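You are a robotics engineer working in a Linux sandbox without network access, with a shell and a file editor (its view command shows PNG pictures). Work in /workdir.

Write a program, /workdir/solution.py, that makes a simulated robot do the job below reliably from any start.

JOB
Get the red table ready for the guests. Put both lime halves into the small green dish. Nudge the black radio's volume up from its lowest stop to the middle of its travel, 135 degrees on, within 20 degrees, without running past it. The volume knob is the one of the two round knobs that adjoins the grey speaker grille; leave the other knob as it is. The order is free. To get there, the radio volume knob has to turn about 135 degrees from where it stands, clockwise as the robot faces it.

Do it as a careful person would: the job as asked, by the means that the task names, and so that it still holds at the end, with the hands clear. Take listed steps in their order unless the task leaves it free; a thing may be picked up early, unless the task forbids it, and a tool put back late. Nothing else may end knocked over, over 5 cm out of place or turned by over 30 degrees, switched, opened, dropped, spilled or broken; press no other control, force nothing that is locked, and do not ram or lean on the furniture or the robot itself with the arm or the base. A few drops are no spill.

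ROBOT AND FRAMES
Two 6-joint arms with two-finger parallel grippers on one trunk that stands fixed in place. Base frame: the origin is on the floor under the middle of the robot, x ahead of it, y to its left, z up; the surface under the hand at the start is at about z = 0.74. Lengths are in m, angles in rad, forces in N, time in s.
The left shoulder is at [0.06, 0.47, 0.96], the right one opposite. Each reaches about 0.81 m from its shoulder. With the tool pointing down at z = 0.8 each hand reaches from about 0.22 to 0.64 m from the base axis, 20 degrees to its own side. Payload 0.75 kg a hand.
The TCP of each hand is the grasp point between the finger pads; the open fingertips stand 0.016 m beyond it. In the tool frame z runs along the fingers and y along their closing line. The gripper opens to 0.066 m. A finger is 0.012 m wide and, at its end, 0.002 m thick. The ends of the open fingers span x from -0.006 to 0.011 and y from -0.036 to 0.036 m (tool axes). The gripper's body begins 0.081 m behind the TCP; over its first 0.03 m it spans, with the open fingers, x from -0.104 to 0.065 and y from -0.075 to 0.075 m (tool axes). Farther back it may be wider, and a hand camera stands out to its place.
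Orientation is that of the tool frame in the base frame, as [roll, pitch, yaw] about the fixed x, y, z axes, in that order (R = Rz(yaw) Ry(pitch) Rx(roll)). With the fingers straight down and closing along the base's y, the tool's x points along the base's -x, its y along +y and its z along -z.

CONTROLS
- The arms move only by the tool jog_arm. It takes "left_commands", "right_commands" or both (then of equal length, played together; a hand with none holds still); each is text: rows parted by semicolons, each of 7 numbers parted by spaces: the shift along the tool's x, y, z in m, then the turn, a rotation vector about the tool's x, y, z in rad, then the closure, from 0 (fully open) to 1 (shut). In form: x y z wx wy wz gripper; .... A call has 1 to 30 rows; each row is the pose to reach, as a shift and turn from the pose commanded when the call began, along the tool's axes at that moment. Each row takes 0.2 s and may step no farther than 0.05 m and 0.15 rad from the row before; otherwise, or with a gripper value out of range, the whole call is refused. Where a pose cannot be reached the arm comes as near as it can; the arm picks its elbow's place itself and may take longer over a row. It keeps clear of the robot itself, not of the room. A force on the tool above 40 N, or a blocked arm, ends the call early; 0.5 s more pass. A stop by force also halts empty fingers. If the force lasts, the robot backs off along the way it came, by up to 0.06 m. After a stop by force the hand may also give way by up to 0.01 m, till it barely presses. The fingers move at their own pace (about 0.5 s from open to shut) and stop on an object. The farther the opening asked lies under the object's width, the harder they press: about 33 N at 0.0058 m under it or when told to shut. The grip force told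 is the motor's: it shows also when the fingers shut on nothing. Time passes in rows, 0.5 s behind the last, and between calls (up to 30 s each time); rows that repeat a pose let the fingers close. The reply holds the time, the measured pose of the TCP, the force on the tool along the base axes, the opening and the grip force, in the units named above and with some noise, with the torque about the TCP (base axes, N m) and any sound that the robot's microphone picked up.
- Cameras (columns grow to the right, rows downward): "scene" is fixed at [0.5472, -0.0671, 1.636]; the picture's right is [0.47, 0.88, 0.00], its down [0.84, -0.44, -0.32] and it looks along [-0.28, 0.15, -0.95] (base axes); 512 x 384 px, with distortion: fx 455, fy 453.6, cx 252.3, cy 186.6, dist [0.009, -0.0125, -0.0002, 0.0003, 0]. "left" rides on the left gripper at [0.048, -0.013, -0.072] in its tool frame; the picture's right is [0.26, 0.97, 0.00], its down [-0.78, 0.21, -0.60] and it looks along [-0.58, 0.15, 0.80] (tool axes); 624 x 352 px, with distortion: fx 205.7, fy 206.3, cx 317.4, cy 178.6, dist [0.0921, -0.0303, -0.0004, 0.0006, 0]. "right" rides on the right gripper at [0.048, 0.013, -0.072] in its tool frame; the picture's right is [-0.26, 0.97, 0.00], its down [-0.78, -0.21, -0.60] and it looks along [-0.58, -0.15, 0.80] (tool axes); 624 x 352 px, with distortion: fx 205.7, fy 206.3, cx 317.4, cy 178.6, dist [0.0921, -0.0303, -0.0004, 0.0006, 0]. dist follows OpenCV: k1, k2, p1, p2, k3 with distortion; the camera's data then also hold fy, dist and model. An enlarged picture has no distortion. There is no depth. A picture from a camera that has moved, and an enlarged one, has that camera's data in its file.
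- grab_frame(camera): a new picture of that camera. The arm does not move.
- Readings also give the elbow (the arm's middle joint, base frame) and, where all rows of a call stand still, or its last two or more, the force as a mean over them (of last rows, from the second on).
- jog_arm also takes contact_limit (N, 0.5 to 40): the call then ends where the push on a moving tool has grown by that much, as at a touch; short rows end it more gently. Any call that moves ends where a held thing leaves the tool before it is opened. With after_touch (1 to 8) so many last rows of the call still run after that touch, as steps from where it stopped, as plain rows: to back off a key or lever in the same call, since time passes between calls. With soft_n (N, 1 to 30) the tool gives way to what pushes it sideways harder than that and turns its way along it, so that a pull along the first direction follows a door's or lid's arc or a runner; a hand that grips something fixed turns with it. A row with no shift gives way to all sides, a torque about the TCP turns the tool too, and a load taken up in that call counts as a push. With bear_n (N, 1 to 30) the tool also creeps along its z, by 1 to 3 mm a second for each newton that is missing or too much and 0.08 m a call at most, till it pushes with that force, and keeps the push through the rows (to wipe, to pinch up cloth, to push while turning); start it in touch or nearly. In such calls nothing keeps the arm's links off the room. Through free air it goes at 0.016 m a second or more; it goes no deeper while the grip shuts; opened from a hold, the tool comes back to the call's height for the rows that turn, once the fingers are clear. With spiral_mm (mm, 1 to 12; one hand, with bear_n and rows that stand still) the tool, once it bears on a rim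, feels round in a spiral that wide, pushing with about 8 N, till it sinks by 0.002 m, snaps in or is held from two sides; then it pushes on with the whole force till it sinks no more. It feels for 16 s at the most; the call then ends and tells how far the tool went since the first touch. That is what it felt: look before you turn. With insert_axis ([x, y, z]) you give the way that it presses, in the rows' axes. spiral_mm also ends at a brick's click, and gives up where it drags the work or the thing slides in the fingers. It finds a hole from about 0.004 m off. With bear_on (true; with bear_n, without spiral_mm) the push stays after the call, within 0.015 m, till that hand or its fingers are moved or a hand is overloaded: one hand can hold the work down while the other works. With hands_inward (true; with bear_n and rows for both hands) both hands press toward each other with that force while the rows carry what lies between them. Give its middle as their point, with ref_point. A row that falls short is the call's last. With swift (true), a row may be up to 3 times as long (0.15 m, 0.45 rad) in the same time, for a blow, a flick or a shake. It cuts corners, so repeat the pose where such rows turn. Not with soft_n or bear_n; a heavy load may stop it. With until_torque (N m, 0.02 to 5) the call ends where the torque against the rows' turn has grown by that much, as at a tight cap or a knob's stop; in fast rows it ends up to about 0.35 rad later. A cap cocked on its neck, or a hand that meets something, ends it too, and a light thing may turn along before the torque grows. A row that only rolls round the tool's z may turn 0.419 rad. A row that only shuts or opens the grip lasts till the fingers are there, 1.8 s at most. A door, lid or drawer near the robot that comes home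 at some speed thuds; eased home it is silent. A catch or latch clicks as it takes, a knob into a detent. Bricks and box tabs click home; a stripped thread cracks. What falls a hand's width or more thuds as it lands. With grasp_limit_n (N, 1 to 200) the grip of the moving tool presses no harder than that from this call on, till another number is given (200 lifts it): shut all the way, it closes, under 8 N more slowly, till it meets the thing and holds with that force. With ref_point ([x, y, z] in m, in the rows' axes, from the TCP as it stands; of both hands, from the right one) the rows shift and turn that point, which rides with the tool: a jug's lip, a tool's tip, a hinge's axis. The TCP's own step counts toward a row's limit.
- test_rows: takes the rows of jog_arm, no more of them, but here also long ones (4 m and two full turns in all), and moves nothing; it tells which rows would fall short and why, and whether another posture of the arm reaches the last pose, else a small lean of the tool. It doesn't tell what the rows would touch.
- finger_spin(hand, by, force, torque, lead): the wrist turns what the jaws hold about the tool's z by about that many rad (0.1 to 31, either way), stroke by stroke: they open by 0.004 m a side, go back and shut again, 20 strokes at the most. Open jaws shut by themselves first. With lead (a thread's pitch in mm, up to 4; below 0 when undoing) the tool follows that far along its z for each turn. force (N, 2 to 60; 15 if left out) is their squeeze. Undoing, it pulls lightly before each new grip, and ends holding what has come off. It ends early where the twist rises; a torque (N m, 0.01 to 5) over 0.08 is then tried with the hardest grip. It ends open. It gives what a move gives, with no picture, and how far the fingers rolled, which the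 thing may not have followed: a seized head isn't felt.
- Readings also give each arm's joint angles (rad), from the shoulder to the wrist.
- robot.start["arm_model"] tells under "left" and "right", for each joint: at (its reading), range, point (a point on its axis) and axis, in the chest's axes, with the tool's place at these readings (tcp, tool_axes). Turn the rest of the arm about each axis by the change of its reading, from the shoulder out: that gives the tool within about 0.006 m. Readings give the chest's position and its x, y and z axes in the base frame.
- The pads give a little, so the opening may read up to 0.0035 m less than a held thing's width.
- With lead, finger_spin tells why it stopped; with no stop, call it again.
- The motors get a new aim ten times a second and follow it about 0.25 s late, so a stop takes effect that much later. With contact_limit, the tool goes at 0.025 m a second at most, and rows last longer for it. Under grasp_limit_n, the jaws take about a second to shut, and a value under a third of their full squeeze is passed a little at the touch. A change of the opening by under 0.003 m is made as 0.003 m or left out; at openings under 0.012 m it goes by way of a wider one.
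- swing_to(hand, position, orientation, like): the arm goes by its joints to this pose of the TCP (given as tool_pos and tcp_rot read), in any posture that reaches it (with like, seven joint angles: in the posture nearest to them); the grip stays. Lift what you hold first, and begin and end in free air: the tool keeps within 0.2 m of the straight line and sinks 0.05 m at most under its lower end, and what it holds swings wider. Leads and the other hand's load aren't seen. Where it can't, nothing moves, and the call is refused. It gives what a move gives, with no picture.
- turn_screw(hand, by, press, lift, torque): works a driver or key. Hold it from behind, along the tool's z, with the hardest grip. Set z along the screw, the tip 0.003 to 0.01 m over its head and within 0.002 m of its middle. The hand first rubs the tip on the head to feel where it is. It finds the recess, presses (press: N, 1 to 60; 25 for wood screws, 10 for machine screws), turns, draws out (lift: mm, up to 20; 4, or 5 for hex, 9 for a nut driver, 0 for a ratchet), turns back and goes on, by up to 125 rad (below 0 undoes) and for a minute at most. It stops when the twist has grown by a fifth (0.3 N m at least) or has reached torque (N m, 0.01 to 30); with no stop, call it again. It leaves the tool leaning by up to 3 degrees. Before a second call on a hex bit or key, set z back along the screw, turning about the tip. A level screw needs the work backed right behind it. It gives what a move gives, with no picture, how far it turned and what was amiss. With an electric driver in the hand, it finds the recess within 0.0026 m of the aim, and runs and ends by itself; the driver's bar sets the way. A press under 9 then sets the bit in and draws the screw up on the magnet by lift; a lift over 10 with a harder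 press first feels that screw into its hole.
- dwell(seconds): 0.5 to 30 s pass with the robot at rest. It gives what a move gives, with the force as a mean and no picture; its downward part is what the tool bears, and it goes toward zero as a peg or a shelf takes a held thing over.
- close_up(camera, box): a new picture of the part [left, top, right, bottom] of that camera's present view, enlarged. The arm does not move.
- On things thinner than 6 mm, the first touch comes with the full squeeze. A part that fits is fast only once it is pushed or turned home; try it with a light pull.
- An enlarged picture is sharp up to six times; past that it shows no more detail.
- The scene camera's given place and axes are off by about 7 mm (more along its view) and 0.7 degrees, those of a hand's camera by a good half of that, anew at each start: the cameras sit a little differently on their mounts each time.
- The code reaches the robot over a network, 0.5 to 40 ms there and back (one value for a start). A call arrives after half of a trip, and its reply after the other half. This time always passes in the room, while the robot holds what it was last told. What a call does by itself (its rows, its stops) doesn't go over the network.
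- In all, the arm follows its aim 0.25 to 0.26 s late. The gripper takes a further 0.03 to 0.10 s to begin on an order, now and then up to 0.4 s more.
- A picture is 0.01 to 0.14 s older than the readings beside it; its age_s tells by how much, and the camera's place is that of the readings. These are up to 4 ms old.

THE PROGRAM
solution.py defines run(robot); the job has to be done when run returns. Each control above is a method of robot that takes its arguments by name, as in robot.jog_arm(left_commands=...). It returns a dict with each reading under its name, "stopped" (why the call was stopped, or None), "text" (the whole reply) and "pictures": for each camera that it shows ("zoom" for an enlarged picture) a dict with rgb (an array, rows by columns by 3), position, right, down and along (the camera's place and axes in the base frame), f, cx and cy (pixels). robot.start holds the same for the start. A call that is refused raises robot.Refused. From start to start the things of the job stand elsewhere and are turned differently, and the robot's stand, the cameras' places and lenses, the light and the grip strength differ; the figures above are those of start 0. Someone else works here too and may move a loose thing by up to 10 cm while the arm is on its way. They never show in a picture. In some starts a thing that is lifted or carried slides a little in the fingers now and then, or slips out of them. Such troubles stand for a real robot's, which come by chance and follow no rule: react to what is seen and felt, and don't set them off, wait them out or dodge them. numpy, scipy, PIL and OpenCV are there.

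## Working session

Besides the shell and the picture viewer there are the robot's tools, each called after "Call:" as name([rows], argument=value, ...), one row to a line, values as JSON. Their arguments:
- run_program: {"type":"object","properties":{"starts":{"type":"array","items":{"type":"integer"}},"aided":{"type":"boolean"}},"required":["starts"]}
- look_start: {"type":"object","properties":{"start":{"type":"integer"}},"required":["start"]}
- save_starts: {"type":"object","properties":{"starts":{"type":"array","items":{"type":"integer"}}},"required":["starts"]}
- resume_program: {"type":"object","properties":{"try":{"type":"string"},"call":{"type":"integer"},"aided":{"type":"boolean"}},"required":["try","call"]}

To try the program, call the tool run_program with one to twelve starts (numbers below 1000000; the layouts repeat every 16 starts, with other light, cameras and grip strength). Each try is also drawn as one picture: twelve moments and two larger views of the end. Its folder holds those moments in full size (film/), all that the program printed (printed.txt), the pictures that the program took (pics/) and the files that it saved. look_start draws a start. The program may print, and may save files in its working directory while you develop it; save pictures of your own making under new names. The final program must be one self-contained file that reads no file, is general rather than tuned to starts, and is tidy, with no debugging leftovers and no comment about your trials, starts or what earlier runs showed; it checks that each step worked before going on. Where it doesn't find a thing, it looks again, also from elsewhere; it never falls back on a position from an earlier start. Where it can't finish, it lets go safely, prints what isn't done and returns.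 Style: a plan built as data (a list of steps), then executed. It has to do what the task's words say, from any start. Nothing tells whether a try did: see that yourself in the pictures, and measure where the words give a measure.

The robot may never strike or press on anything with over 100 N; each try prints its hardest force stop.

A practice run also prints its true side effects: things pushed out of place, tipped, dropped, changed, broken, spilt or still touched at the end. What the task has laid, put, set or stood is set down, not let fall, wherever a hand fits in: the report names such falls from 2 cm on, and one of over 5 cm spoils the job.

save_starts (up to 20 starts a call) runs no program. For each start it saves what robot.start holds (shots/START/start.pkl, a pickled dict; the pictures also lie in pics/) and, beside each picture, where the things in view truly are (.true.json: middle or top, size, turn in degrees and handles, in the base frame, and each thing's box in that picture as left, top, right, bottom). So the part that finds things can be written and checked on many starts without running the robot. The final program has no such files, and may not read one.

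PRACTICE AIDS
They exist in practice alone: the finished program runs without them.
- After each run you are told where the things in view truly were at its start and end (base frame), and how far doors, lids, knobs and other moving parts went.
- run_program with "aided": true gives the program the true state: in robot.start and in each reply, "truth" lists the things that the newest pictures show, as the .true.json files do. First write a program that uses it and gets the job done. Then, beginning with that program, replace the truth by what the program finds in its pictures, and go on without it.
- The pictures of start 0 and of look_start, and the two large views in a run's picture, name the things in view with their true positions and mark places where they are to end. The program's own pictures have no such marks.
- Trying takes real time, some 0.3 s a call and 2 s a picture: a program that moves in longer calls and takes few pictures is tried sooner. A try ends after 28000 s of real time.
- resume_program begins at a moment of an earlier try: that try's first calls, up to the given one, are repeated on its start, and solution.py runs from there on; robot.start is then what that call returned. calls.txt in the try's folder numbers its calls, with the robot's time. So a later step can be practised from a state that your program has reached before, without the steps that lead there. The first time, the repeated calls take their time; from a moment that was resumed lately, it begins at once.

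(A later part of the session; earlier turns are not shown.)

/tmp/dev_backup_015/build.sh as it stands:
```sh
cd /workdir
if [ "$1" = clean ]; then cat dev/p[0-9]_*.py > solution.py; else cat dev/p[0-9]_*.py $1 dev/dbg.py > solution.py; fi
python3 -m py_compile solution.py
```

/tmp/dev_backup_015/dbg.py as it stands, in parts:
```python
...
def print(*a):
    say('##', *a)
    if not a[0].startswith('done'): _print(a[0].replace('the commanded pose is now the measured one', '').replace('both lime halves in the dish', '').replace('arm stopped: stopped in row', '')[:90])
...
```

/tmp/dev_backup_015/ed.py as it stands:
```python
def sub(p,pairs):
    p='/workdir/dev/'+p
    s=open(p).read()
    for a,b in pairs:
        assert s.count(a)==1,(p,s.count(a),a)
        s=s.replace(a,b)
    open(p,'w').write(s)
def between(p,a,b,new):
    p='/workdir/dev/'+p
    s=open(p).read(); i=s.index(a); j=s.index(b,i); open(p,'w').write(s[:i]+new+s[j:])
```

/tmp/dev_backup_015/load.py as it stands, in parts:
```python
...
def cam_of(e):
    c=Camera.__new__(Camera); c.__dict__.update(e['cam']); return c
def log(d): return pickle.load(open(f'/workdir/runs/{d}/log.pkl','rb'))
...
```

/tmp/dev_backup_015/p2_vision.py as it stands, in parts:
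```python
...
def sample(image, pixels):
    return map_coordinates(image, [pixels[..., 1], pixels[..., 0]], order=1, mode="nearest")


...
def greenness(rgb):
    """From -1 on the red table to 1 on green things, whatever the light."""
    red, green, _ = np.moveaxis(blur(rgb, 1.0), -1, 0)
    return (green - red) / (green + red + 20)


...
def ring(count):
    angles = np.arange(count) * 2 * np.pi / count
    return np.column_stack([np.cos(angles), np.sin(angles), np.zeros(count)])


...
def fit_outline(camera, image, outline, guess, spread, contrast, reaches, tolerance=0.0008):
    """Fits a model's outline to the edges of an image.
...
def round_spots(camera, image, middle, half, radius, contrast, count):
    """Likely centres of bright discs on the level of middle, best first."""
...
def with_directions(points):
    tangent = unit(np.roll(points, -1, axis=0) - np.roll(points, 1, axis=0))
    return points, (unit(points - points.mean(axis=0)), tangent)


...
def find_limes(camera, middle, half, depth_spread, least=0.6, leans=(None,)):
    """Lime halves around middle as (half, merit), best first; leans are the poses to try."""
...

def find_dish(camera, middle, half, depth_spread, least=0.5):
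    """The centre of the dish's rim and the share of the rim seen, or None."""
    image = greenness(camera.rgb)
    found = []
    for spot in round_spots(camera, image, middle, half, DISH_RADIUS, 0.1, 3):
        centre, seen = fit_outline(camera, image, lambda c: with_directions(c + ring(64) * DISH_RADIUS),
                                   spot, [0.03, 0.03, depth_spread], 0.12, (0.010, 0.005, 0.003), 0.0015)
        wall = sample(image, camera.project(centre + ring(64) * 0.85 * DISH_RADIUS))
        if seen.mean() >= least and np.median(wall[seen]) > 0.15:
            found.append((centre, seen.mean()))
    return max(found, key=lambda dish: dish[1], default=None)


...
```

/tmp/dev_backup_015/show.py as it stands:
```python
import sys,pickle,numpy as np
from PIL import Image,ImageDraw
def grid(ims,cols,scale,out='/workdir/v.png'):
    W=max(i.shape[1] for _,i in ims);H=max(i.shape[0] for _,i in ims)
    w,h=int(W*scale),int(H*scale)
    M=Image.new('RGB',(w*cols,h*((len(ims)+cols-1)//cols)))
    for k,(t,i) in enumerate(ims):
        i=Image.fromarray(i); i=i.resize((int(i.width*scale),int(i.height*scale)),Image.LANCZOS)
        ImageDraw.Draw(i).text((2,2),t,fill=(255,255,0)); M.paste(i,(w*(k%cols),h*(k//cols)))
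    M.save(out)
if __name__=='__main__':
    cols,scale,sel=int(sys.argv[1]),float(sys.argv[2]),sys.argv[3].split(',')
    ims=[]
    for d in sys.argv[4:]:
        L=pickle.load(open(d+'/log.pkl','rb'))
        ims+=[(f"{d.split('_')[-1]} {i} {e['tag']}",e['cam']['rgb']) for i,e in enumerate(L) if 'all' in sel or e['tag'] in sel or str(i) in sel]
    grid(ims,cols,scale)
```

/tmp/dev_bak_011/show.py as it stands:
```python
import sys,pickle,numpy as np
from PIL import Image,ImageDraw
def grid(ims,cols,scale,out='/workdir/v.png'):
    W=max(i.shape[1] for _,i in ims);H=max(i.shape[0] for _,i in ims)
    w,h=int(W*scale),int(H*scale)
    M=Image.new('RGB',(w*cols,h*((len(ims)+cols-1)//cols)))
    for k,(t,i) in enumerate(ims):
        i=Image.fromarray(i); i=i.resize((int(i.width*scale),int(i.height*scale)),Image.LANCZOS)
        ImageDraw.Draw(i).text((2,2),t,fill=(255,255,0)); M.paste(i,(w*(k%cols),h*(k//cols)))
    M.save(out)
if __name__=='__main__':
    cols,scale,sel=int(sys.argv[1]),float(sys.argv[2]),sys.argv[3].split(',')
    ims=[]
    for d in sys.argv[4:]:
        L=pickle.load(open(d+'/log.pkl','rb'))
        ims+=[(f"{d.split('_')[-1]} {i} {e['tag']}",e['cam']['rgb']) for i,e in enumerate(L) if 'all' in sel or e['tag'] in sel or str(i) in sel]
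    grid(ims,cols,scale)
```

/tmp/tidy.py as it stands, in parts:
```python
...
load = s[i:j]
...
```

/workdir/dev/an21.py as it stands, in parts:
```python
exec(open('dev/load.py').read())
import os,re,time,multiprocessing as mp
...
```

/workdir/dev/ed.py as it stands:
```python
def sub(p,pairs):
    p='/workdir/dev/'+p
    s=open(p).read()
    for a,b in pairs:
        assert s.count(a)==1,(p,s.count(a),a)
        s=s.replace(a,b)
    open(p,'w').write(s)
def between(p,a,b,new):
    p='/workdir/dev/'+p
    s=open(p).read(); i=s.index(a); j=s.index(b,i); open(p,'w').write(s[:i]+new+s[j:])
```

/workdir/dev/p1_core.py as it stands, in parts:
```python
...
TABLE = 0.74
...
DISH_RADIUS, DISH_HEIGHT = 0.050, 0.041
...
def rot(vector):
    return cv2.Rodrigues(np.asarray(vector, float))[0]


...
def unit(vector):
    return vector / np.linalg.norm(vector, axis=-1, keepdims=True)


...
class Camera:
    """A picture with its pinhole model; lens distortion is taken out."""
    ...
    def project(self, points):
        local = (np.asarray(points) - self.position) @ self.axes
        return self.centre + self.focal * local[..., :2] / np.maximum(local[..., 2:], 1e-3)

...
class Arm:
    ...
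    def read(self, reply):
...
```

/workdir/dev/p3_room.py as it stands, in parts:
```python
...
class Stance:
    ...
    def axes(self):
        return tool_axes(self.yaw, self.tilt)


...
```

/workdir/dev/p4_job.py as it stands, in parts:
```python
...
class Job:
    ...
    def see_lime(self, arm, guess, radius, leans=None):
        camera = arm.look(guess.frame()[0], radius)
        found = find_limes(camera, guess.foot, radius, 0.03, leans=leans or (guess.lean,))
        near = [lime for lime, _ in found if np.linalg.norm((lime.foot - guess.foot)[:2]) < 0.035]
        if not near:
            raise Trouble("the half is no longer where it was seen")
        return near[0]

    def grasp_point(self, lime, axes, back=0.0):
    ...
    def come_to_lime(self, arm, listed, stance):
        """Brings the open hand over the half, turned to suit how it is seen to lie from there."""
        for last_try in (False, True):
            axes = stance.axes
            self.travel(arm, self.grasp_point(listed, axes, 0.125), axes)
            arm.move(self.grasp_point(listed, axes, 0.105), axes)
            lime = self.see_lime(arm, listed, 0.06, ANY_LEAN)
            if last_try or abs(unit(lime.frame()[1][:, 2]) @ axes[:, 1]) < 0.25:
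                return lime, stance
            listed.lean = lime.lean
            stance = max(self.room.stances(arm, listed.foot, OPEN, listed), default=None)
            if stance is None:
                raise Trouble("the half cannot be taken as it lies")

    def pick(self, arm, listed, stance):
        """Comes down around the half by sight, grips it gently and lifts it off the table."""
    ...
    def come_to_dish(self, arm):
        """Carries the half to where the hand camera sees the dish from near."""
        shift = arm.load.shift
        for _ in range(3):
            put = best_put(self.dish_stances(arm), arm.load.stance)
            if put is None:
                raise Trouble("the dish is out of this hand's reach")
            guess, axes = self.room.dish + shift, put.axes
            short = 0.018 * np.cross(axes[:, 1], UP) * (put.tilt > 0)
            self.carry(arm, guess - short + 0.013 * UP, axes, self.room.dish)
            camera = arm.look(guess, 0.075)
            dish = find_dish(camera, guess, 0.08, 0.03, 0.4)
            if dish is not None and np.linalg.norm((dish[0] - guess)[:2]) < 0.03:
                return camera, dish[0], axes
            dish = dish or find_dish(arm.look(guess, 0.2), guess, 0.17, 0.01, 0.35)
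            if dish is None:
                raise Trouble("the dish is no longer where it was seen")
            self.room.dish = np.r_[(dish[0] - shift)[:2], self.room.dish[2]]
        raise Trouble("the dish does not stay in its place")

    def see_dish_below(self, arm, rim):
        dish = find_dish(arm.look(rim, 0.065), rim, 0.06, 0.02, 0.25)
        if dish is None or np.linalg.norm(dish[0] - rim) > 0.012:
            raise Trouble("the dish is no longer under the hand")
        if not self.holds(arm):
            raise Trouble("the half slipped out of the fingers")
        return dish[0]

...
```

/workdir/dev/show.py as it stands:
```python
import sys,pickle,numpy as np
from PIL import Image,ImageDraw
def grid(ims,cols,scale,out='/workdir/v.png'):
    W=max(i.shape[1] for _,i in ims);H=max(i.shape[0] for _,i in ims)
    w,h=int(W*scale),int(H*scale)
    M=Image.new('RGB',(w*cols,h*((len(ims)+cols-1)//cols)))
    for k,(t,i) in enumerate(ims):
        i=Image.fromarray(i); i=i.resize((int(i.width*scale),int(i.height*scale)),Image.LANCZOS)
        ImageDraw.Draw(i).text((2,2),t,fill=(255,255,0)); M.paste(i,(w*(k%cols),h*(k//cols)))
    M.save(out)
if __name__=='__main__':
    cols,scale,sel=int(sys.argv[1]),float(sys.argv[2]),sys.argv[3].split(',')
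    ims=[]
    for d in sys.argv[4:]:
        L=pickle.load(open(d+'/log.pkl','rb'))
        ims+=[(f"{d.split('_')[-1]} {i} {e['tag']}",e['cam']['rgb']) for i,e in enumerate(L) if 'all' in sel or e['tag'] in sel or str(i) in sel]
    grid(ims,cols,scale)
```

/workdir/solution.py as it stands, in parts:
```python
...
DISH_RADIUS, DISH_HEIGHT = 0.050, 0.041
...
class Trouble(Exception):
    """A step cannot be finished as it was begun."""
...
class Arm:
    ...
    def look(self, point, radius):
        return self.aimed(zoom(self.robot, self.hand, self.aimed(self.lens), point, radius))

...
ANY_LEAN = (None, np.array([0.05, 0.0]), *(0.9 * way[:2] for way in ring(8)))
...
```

View /workdir/v.png

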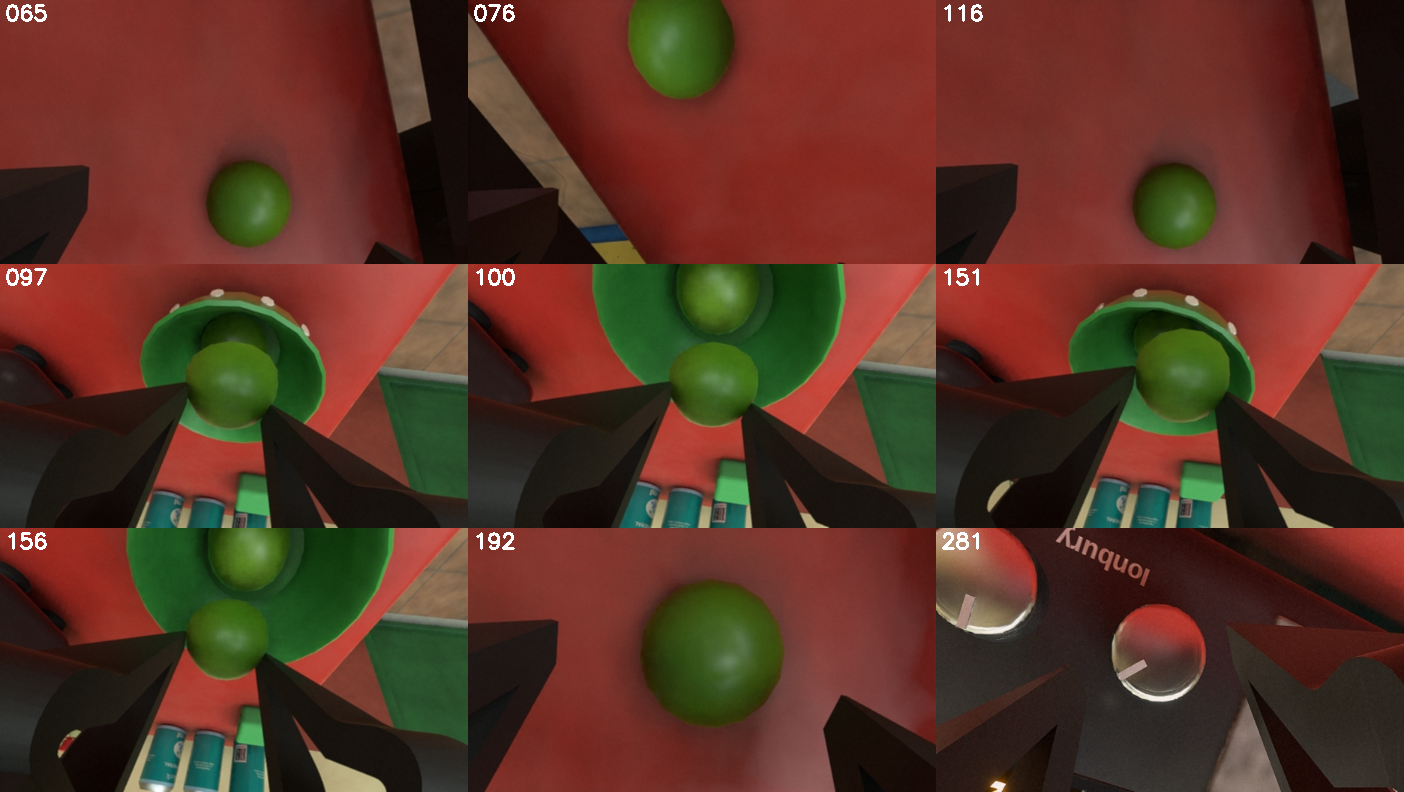

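```bash
cd /workdir; cat dev/load.py; cat > /tmp/a.py <<'EOF'
exec(open('dev/load.py').read())
import json
d='runs/017_start123/pics/'
def cam(n):
    j=json.load(open(d+n+'.json')); j['rgb']=cv2.imread(d+n+'.png')[...,::-1]; return Camera(j)
g=np.array([0.466,0.13,0.781])
ims=[]
for n in ('043','049','097','100','151','156','225','230','232'):
    c=cam(n+'_zoom')
    r=find_dish(c,g,0.08,0.03,0.2)
    print(n,c.position.round(3),c.axes[:,2].round(2),r)
    im=c.rgb.copy()
    if r is not None:
        for p in c.project(r[0]+ring(64)*DISH_RADIUS): cv2.circle(im,tuple(int(v) for v in p),2,(255,255,0),-1)
    im=cv2.resize(im,(468,264)); cv2.putText(im,n,(5,20),0,0.7,(255,255,255),2); ims.append(im[...,::-1])
cv2.imwrite('v.png',np.vstack([np.hstack(ims[i:i+3]) for i in (0,3,6)]))
for n in ('065','076','116','124','171','202'):
    c=cam(n+'_zoom'); print(n,c.position.round(3),[(l.foot.round(3),round(m,2)) for l,m in find_limes(c,np.array([0.257,-0.06,0.74]),0.08,0.03)])
c=cam('060_zoom'); print([(l.foot.round(3),round(m,2)) for l,m in find_limes(c,np.array([0.257,-0.06,0.74]),0.05,0.002)])
EOF
python3 /tmp/a.py
```

```text
import pickle,sys,glob,json
for f in sorted(glob.glob('/workdir/dev/p[0-9]_*.py')): exec(compile(open(f).read(),f,'exec'))
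np.set_printoptions(precision=4, suppress=True, linewidth=160)
sys.path.insert(0,'/workdir/dev')
from show import grid
def cam_of(e):
    c=Camera.__new__(Camera); c.__dict__.update(e['cam']); return c
def log(d): return pickle.load(open(f'/workdir/runs/{d}/log.pkl','rb'))
def dots(im,px,ok=None):
    im=im.copy()
    for i,p in enumerate(px):
        if np.abs(p).max()<5000: cv2.circle(im,(int(round(p[0])),int(round(p[1]))),1,(0,255,255) if ok is None or ok[i] else (255,0,255),-1)
    return im
043 [0.418 0.134 0.879] [ 0.68 -0.06 -0.73] (array([0.4691, 0.1354, 0.7792]), np.float64(0.640625))
049 [0.407 0.136 0.875] [ 0.68 -0.06 -0.73] (array([0.4689, 0.1326, 0.7794]), np.float64(0.6875))
097 [0.377 0.143 0.864] [ 0.85 -0.14 -0.51] (array([0.4684, 0.1287, 0.7776]), np.float64(0.453125))
100 [0.411 0.139 0.862] [ 0.85 -0.11 -0.51] (array([0.4741, 0.1362, 0.7758]), np.float64(0.390625))
151 [0.375 0.151 0.855] [ 0.85 -0.13 -0.51] (array([0.4656, 0.128 , 0.7776]), np.float64(0.421875))
156 [0.417 0.13  0.852] [ 0.85 -0.13 -0.51] (array([0.474 , 0.136 , 0.7787]), np.float64(0.390625))
225 [0.374 0.147 0.861] [ 0.84 -0.13 -0.52] (array([0.4666, 0.1287, 0.7784]), np.float64(0.421875))
230 [0.409 0.143 0.858] [ 0.85 -0.12 -0.52] (array([0.4735, 0.135 , 0.776 ]), np.float64(0.40625))
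232 [0.407 0.15  0.83 ] [ 0.85 -0.13 -0.52] (array([0.4707, 0.1309, 0.7754]), np.float64(0.4375))
065 [ 0.29  -0.062  0.938] [(array([ 0.266, -0.046,  0.73 ]), np.float64(1.2))]
076 [0.327 0.023 0.902] [(array([ 0.266, -0.04 ,  0.73 ]), np.float64(0.91))]
116 [ 0.274 -0.087  0.946] [(array([ 0.273, -0.05 ,  0.731]), np.float64(1.2))]
124 [ 0.314 -0.     0.914] [(array([ 0.273, -0.045,  0.733]), np.float64(0.87))]
171 [ 0.31  -0.048  0.936] [(array([ 0.264, -0.052,  0.728]), np.float64(1.2))]
202 [0.344 0.032 0.885] [(array([ 0.264, -0.046,  0.728]), np.float64(0.95))]
[]
```

View /workdir/v.png

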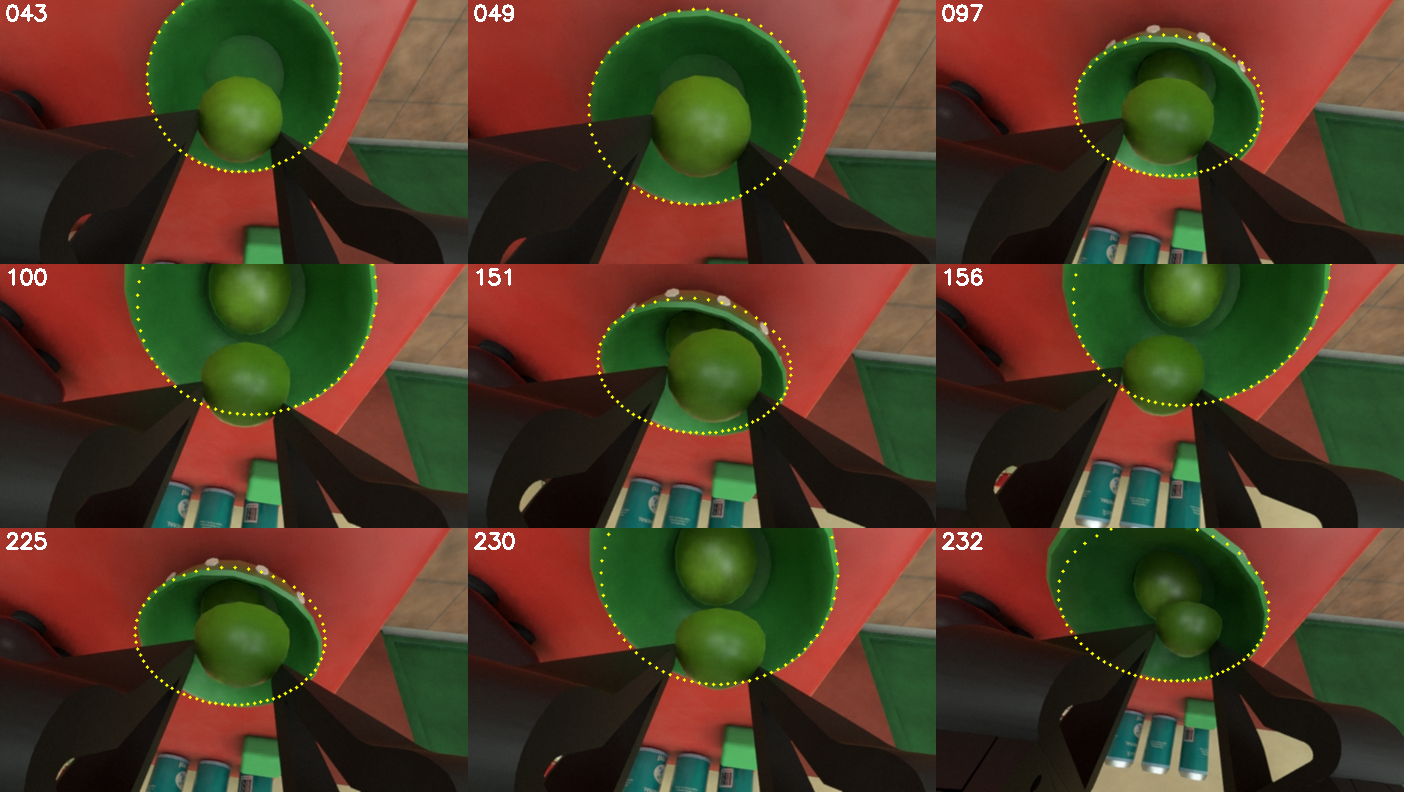

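```bash
cd /workdir; cat > /tmp/a.py <<'EOF'
exec(open('dev/load.py').read())
import json, os
for run in ('016_start112','016_start113','016_start115','017_start124','017_start123'):
    d=f'runs/{run}/pics/'
    print(run)
    for f in sorted(glob.glob(d+'*_scene.png'))[1:6]:
        j=json.load(open(f[:-3]+'json')); j['rgb']=cv2.imread(f)[...,::-1]; c=Camera(j)
        print('  ',os.path.basename(f)[:3],[l.foot[:2].round(3).tolist() for l,m in find_limes(c,np.array([0.45,0,TABLE]),0.42,0.002,0.5)])
EOF
python3 /tmp/a.py
```

```text
016_start112
   021 [[0.403, -0.062], [0.346, 0.103]]
   041 [[0.403, -0.062], [0.272, 0.062]]
   072 [[0.403, -0.062], [0.289, 0.055]]
   110 [[0.403, -0.062], [0.546, 0.113]]
   137 [[0.423, 0.039], [0.546, 0.114]]
016_start113
   022 [[0.301, -0.126], [0.337, 0.14]]
   037 [[0.301, -0.126], [0.29, 0.118]]
   072 [[0.301, -0.126], [0.478, 0.148]]
   105 [[0.479, 0.149]]
   177 [[0.462, 0.151]]
016_start115
   021 [[0.328, -0.044], [0.263, 0.091]]
   037 [[0.257, -0.094], [0.263, 0.091]]
   071 [[0.257, -0.093], [0.49, 0.081]]
   106 [[0.491, 0.083]]
   163 [[0.491, 0.083]]
017_start124
   020 [[0.294, -0.067], [0.335, 0.149]]
   033 [[0.294, -0.067], [0.355, 0.06]]
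   082 [[0.294, -0.067], [0.517, 0.062]]
   107 [[0.296, -0.059], [0.517, 0.062]]
   129 [[0.294, -0.054], [0.517, 0.062]]
017_start123
   021 [[0.257, -0.076], [0.34, 0.126]]
   057 [[0.464, 0.11], [0.257, -0.076]]
   068 [[0.464, 0.109], [0.257, -0.076]]
   110 [[0.464, 0.11], [0.259, -0.08]]
   118 [[0.464, 0.11], [0.259, -0.08]]
```

```bash
cd /workdir; cat > /tmp/a.py <<'EOF'
exec(open('dev/load.py').read())
def multi(camera, rim, tilt=0.0):
    image = greenness(camera.rgb)
    fits=[]
    way=unit(rim-camera.position)
    for d in (-0.008,0,0.008):
        if tilt:
            v, seen = fit_outline(camera, image, lambda c: with_directions(c[:3] + ring(64) * DISH_RADIUS @ rot([*c[3:],0]).T), np.r_[rim+d*way,0,0], [0.02,0.02,0.02,tilt,tilt], 0.12, (0.008,0.005,0.003), 0.0015)
        else:
            v, seen = fit_outline(camera, image, lambda c: with_directions(c + ring(64) * DISH_RADIUS), rim+d*way, [0.02,0.02,0.02], 0.12, (0.008,0.005,0.003), 0.0015)
        fits.append((v[:3],seen.mean()))
    return max(fits,key=lambda f:f[1])
rows=[]
for d in sorted(glob.glob('runs/01[345]_*')):
    try: L=log(d[5:])
    except Exception: continue
    for e in L:
        if e['tag']=='see_dish_below':
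            c=cam_of(e); rim=e['at']
            a=find_dish(c,rim,0.06,0.02,0.25)
            if a is None: print(d,'none'); continue
            b=multi(c,rim); t=multi(c,rim,0.06)
            rows.append([np.linalg.norm(a[0]-rim)*1000,a[1],np.linalg.norm(b[0]-rim)*1000,b[1],np.linalg.norm(t[0]-rim)*1000,t[1]])
rows=np.array(rows); print(len(rows)); print(np.percentile(rows,[10,50,90,97,100],axis=0).round(2))
import json
d='runs/017_start123/pics/'
def cam(n):
    j=json.load(open(d+n+'_zoom.json')); j['rgb']=cv2.imread(d+n+'_zoom.png')[...,::-1]; return Camera(j)
for n,m in (('097','100'),('151','156'),('225','230')):
    rim=find_dish(cam(n),np.array([0.466,0.13,0.781]),0.08,0.03,0.2)[0]
    print(rim, find_dish(cam(m),rim,0.06,0.02,0.25), multi(cam(m),rim), multi(cam(m),rim,0.06))
EOF
python3 /tmp/a.py
```

```text
82
[[ 0.38  0.5   0.38  0.5   0.58  0.52]
 [ 1.24  0.64  1.26  0.64  1.65  0.66]
 [ 4.56  0.75  4.55  0.75  4.58  0.75]
 [ 7.17  0.76  7.19  0.77  6.12  0.78]
 [10.22  0.8  10.31  0.8   9.14  0.81]]
[0.4684 0.1287 0.7776] (array([0.4743, 0.1363, 0.7756]), np.float64(0.40625)) (array([0.4745, 0.1364, 0.7755]), np.float64(0.40625)) (array([0.4689, 0.1325, 0.7772]), np.float64(0.5))
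[0.4656 0.128  0.7776] (array([0.4737, 0.1358, 0.7789]), np.float64(0.375)) (array([0.4749, 0.1366, 0.7779]), np.float64(0.375)) (array([0.4705, 0.1327, 0.7782]), np.float64(0.4375))
[0.4666 0.1287 0.7784] (array([0.4735, 0.135 , 0.7759]), np.float64(0.421875)) (array([0.4746, 0.1355, 0.775 ]), np.float64(0.40625)) (array([0.4685, 0.1318, 0.7769]), np.float64(0.5))
```

```bash
cd /workdir; cp solution.py /tmp/solution_016.py; cp -r dev /tmp/dev_backup_016; python3 - <<'EOF'
exec(open('dev/ed.py').read())
sub('p2_vision.py', [
('''def find_dish(camera, middle, half, depth_spread, least=0.5):
    """The centre of the dish's rim and the share of the rim seen, or None."""
    image = greenness(camera.rgb)
    found = []
    for spot in round_spots(camera, image, middle, half, DISH_RADIUS, 0.1, 3):
        centre, seen = fit_outline(camera, image, lambda c: with_directions(c + ring(64) * DISH_RADIUS),
                                   spot, [0.03, 0.03, depth_spread], 0.12, (0.010, 0.005, 0.003), 0.0015)
        wall = sample(image, camera.project(centre + ring(64) * 0.85 * DISH_RADIUS))
''', '''def find_dish(camera, middle, half, depth_spread, least=0.5, lean_spread=0.01):
    """The centre of the dish's rim and the share of the rim seen, or None.

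    lean_spread is how far the rim may seem out of level, as the camera's axes are off.
    """
    def outline(values):
        return with_directions(values[:3] + ring(64) * DISH_RADIUS @ rot([*values[3:], 0]).T)

    image, spread = greenness(camera.rgb), [0.03, 0.03, depth_spread, lean_spread, lean_spread]
    found = []
    for spot in round_spots(camera, image, middle, half, DISH_RADIUS, 0.1, 3):
        values, seen = fit_outline(camera, image, outline, np.r_[spot, 0, 0], spread, 0.12,
                                   (0.010, 0.005, 0.003), 0.0015)
        centre = values[:3]
        wall = sample(image, camera.project(centre + ring(64) * 0.85 * DISH_RADIUS))
''')])
EOF
cat > /tmp/a.py <<'EOF'
exec(open('dev/load.py').read())
res={}
for ls in (0.0001,0.03,0.06):
    rows=[]; miss=0
    for d in sorted(glob.glob('runs/01[2345]_*')):
        try: L=log(d[5:])
        except Exception: continue
        prev=None
        for e in L:
            if e['tag']=='come_to_dish' and e['radius']<0.1:
                r=find_dish(cam_of(e),e['at'],0.08,0.03,0.4,ls); prev=None if r is None else r[0]; miss+=r is None; k=0
            elif e['tag']=='see_dish_below' and prev is not None:
                r=find_dish(cam_of(e),prev,0.06,0.02,0.25,ls)
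                if r is None: miss+=1; continue
                rows.append([k,np.linalg.norm(r[0]-prev)*1000,abs(r[0]-prev)[2]*1000,r[1]]); prev=r[0]; k+=1
    rows=np.array(rows)
    print(ls,len(rows),'miss',miss)
    for k in (0,1): print('  ',k,np.percentile(rows[rows[:,0]==k,1:],[50,90,97,100],axis=0).round(2).T.tolist())
import json
d='runs/017_start123/pics/'
def cam(n):
    j=json.load(open(d+n+'_zoom.json')); j['rgb']=cv2.imread(d+n+'_zoom.png')[...,::-1]; return Camera(j)
for ls in (0.03,0.06):
  for n,m in (('097','100'),('151','156'),('225','230')):
    rim=find_dish(cam(n),np.array([0.466,0.13,0.781]),0.08,0.03,0.2,ls)
    print(ls,rim, find_dish(cam(m),rim[0],0.06,0.02,0.25,ls))
EOF
python3 /tmp/a.py
```

```text
0.0001 102 miss 6
   0 [[1.37, 4.7, 8.32, 10.22], [0.64, 3.05, 4.32, 8.03], [0.67, 0.77, 0.79, 0.8]]
   1 [[1.34, 3.05, 4.31, 5.85], [0.43, 1.23, 2.03, 2.3], [0.61, 0.69, 0.71, 0.72]]
0.03 100 miss 4
   0 [[1.08, 3.64, 4.97, 13.32], [0.46, 1.48, 2.0, 2.35], [0.69, 0.78, 0.81, 0.81]]
   1 [[1.34, 2.46, 3.47, 4.96], [0.3, 1.12, 1.49, 1.53], [0.63, 0.7, 0.72, 0.77]]
0.06 100 miss 5
   0 [[1.08, 3.69, 4.86, 13.6], [0.48, 1.49, 2.0, 2.31], [0.69, 0.78, 0.81, 0.81]]
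   1 [[1.29, 2.45, 3.53, 4.92], [0.28, 1.05, 1.48, 1.51], [0.64, 0.7, 0.72, 0.77]]
0.03 (array([0.4689, 0.1275, 0.7774]), np.float64(0.796875)) (array([0.4693, 0.1328, 0.7771]), np.float64(0.5))
0.03 (array([0.4675, 0.1258, 0.7764]), np.float64(0.765625)) (array([0.47  , 0.1327, 0.7784]), np.float64(0.453125))
0.03 (array([0.4683, 0.1269, 0.7769]), np.float64(0.75)) (array([0.4688, 0.1321, 0.7768]), np.float64(0.484375))
0.06 (array([0.4688, 0.1275, 0.7775]), np.float64(0.796875)) (array([0.4686, 0.1325, 0.7772]), np.float64(0.484375))
0.06 (array([0.4675, 0.1258, 0.7763]), np.float64(0.765625)) (array([0.4704, 0.1321, 0.7784]), np.float64(0.46875))
0.06 (array([0.4683, 0.1269, 0.7768]), np.float64(0.75)) (array([0.4684, 0.1318, 0.7769]), np.float64(0.5))
```

```bash
cd /workdir; cat > /tmp/a.py <<'EOF'
exec(open('dev/load.py').read())
ims=[]
def show(c,r,t):
    im=c.rgb.copy()
    if r is not None:
        for p in c.project(r[0]+ring(64)*DISH_RADIUS): cv2.circle(im,tuple(int(v) for v in p),2,(255,255,0),-1)
    im=cv2.resize(im,(390,220)); cv2.putText(im,t,(5,20),0,0.6,(255,255,255),2); ims.append(im[...,::-1])
ls=0.04
for d in sorted(glob.glob('runs/01[2345]_*')):
    try: L=log(d[5:])
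    except Exception: continue
    prev=None
    for i,e in enumerate(L):
        if e['tag']=='come_to_dish' and e['radius']<0.1:
            r=find_dish(cam_of(e),e['at'],0.08,0.03,0.4,ls); prev=None if r is None else r[0]; pe=(e,r,i)
            if r is None: show(cam_of(e),r,f'{d[5:]} {i} come'); print(d,i,'come none',find_dish(cam_of(e),e['at'],0.08,0.03,0.4,1e-4))
        elif e['tag']=='see_dish_below' and prev is not None:
            r=find_dish(cam_of(e),prev,0.06,0.02,0.25,ls)
            if r is None or np.linalg.norm(r[0]-prev)>0.008:
                print(d,i,pe[1],r,'logged',e['at']); show(cam_of(pe[0]),pe[1],f'{d[5:]} {pe[2]} before'); show(cam_of(e),r,f'{i} below')
            if r is not None: prev=r[0]; pe=(e,r,i)
while len(ims)%3: ims.append(0*ims[0])
cv2.imwrite('v.png',np.vstack([np.hstack(ims[i:i+3]) for i in range(0,len(ims),3)]))
EOF
python3 /tmp/a.py
```

```text
runs/013_start19 31 come none None
runs/013_start19 43 come none None
runs/013_start19 45 come none None
runs/013_start19 61 come none None
runs/013_start27 53 (array([0.4923, 0.123 , 0.7825]), np.float64(0.59375)) (array([0.4791, 0.1238, 0.7803]), np.float64(0.5625)) logged [0.4761 0.1207 0.7884]
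runs/013_start27 73 come none (array([0.4802, 0.1218, 0.7854]), np.float64(0.484375))
```

View /workdir/v.png

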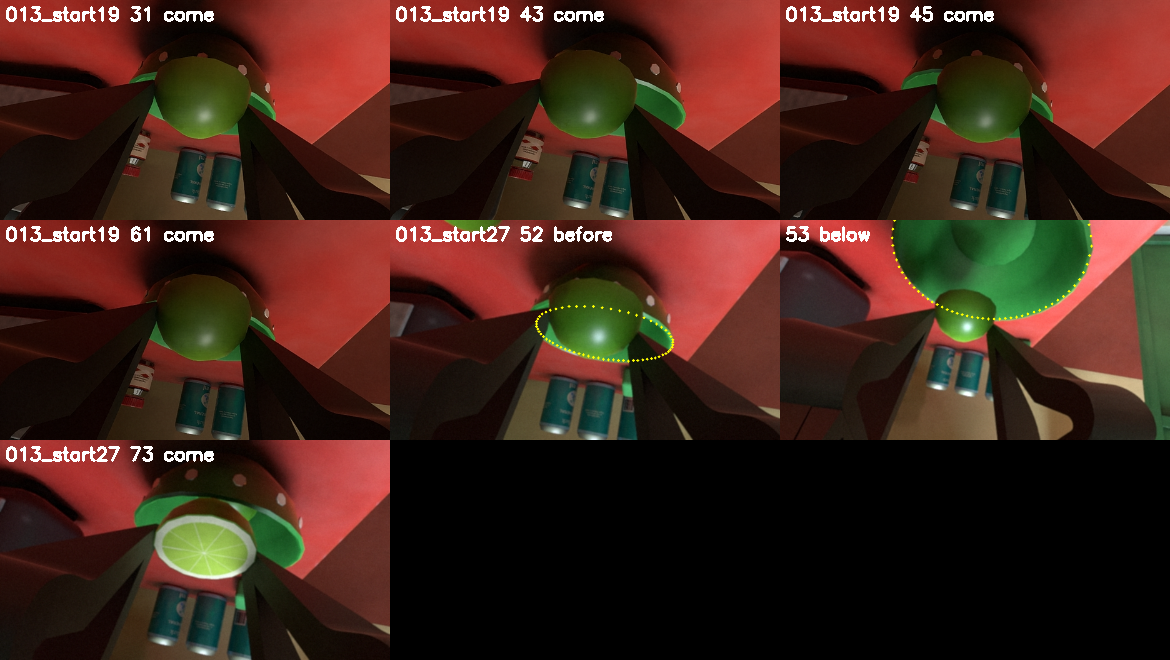

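```bash
cd /workdir; python3 - <<'EOF'
exec(open('dev/ed.py').read())
sub('p4_job.py', [
('dish = find_dish(camera, guess, 0.08, 0.03, 0.4)', 'dish = find_dish(camera, guess, 0.08, 0.03, 0.4, 0.04)'),
('dish = find_dish(arm.look(rim, 0.065), rim, 0.06, 0.02, 0.25)', 'dish = find_dish(arm.look(rim, 0.065), rim, 0.06, 0.02, 0.25, 0.04)'),
('''        near = [lime for lime, _ in found if np.linalg.norm((lime.foot - guess.foot)[:2]) < 0.035]
        if not near:
            raise Trouble("the half is no longer where it was seen")
        return near[0]
''', '''        for within, (lime, _) in product((0.035, radius - 0.025), found):
            if np.linalg.norm((lime.foot - guess.foot)[:2]) < within:
                return lime
        raise Trouble("the half is no longer where it was seen")
'''),
('''        """Brings the open hand over the half, turned to suit how it is seen to lie from there."""
        for last_try in (False, True):
''', '''        """Brings the open hand over the half, turned to suit how it is seen to lie from there.

        It looks more widely where the scene camera shows the half again after a failed pick.
        """
        again = any(np.linalg.norm(foot - listed.foot) < 0.01 for foot, _, _ in self.failures)
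        for last_try in (False, True):
'''),
('lime = self.see_lime(arm, listed, 0.06, ANY_LEAN)', 'lime = self.see_lime(arm, listed, 0.08 if again else 0.06, ANY_LEAN)'),
])
EOF
sh dev/build.sh clean; diff /tmp/solution_016.py solution.py; awk 'length > 112' solution.py
cat > /tmp/a.py <<'EOF'
exec(open('dev/load.py').read())
import json
worst=0
for s in range(16):
    st=pickle.load(open(f'shots/{s}/start.pkl','rb')); c=Camera(st['pictures']['scene']); m=np.array([0.45,0,TABLE+DISH_HEIGHT])
    a=find_dish(c,m,0.42,0.002,0.35); b=find_dish(c,m,0.42,0.002,0.35,1e-5)
    print(s,None if a is None else round(a[1],2),None if b is None else round(b[1],2), None if a is None or b is None else round(1000*np.linalg.norm(a[0]-b[0]),2),end=' | ')
EOF
python3 /tmp/a.py
```

```text
510,512c510,518
< def find_dish(camera, middle, half, depth_spread, least=0.5):
<     """The centre of the dish's rim and the share of the rim seen, or None."""
<     image = greenness(camera.rgb)
---
> def find_dish(camera, middle, half, depth_spread, least=0.5, lean_spread=0.01):
>     """The centre of the dish's rim and the share of the rim seen, or None.
> 
>     lean_spread is how far the rim may seem out of level, as the camera's axes are off.
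>     """
>     def outline(values):
>         return with_directions(values[:3] + ring(64) * DISH_RADIUS @ rot([*values[3:], 0]).T)
> 
>     image, spread = greenness(camera.rgb), [0.03, 0.03, depth_spread, lean_spread, lean_spread]
515,516c521,523
<         centre, seen = fit_outline(camera, image, lambda c: with_directions(c + ring(64) * DISH_RADIUS),
<                                    spot, [0.03, 0.03, depth_spread], 0.12, (0.010, 0.005, 0.003), 0.0015)
---
>         values, seen = fit_outline(camera, image, outline, np.r_[spot, 0, 0], spread, 0.12,
>                                    (0.010, 0.005, 0.003), 0.0015)
>         centre = values[:3]
1077,1080c1084,1087
<         near = [lime for lime, _ in found if np.linalg.norm((lime.foot - guess.foot)[:2]) < 0.035]
<         if not near:
<             raise Trouble("the half is no longer where it was seen")
<         return near[0]
---
>         for within, (lime, _) in product((0.035, radius - 0.025), found):
>             if np.linalg.norm((lime.foot - guess.foot)[:2]) < within:
>                 return lime
>         raise Trouble("the half is no longer where it was seen")
1091c1098,1102
<         """Brings the open hand over the half, turned to suit how it is seen to lie from there."""
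---
>         """Brings the open hand over the half, turned to suit how it is seen to lie from there.
> 
>         It looks more widely where the scene camera shows the half again after a failed pick.
>         """
>         again = any(np.linalg.norm(foot - listed.foot) < 0.01 for foot, _, _ in self.failures)
1096c1107
<             lime = self.see_lime(arm, listed, 0.06, ANY_LEAN)
---
>             lime = self.see_lime(arm, listed, 0.08 if again else 0.06, ANY_LEAN)
1179c1190
<             dish = find_dish(camera, guess, 0.08, 0.03, 0.4)
---
>             dish = find_dish(camera, guess, 0.08, 0.03, 0.4, 0.04)
1189c1200
<         dish = find_dish(arm.look(rim, 0.065), rim, 0.06, 0.02, 0.25)
---
>         dish = find_dish(arm.look(rim, 0.065), rim, 0.06, 0.02, 0.25, 0.04)
0 1.0 0.81 0.75 | 1 1.0 1.0 0.1 | 2 1.0 1.0 0.2 | 3 1.0 1.0 0.05 | 4 1.0 1.0 0.47 | 5 1.0 1.0 0.12 | 6 1.0 1.0 0.3 | 7 1.0 1.0 0.37 | 8 1.0 0.98 1.09 | 9 1.0 1.0 0.26 | 10 1.0 1.0 0.45 | 11 1.0 1.0 0.01 | 12 1.0 1.0 0.15 | 13 0.98 0.98 0.37 | 14 0.39 0.39 0.04 | 15 0.52 0.52 0.13 | 
```

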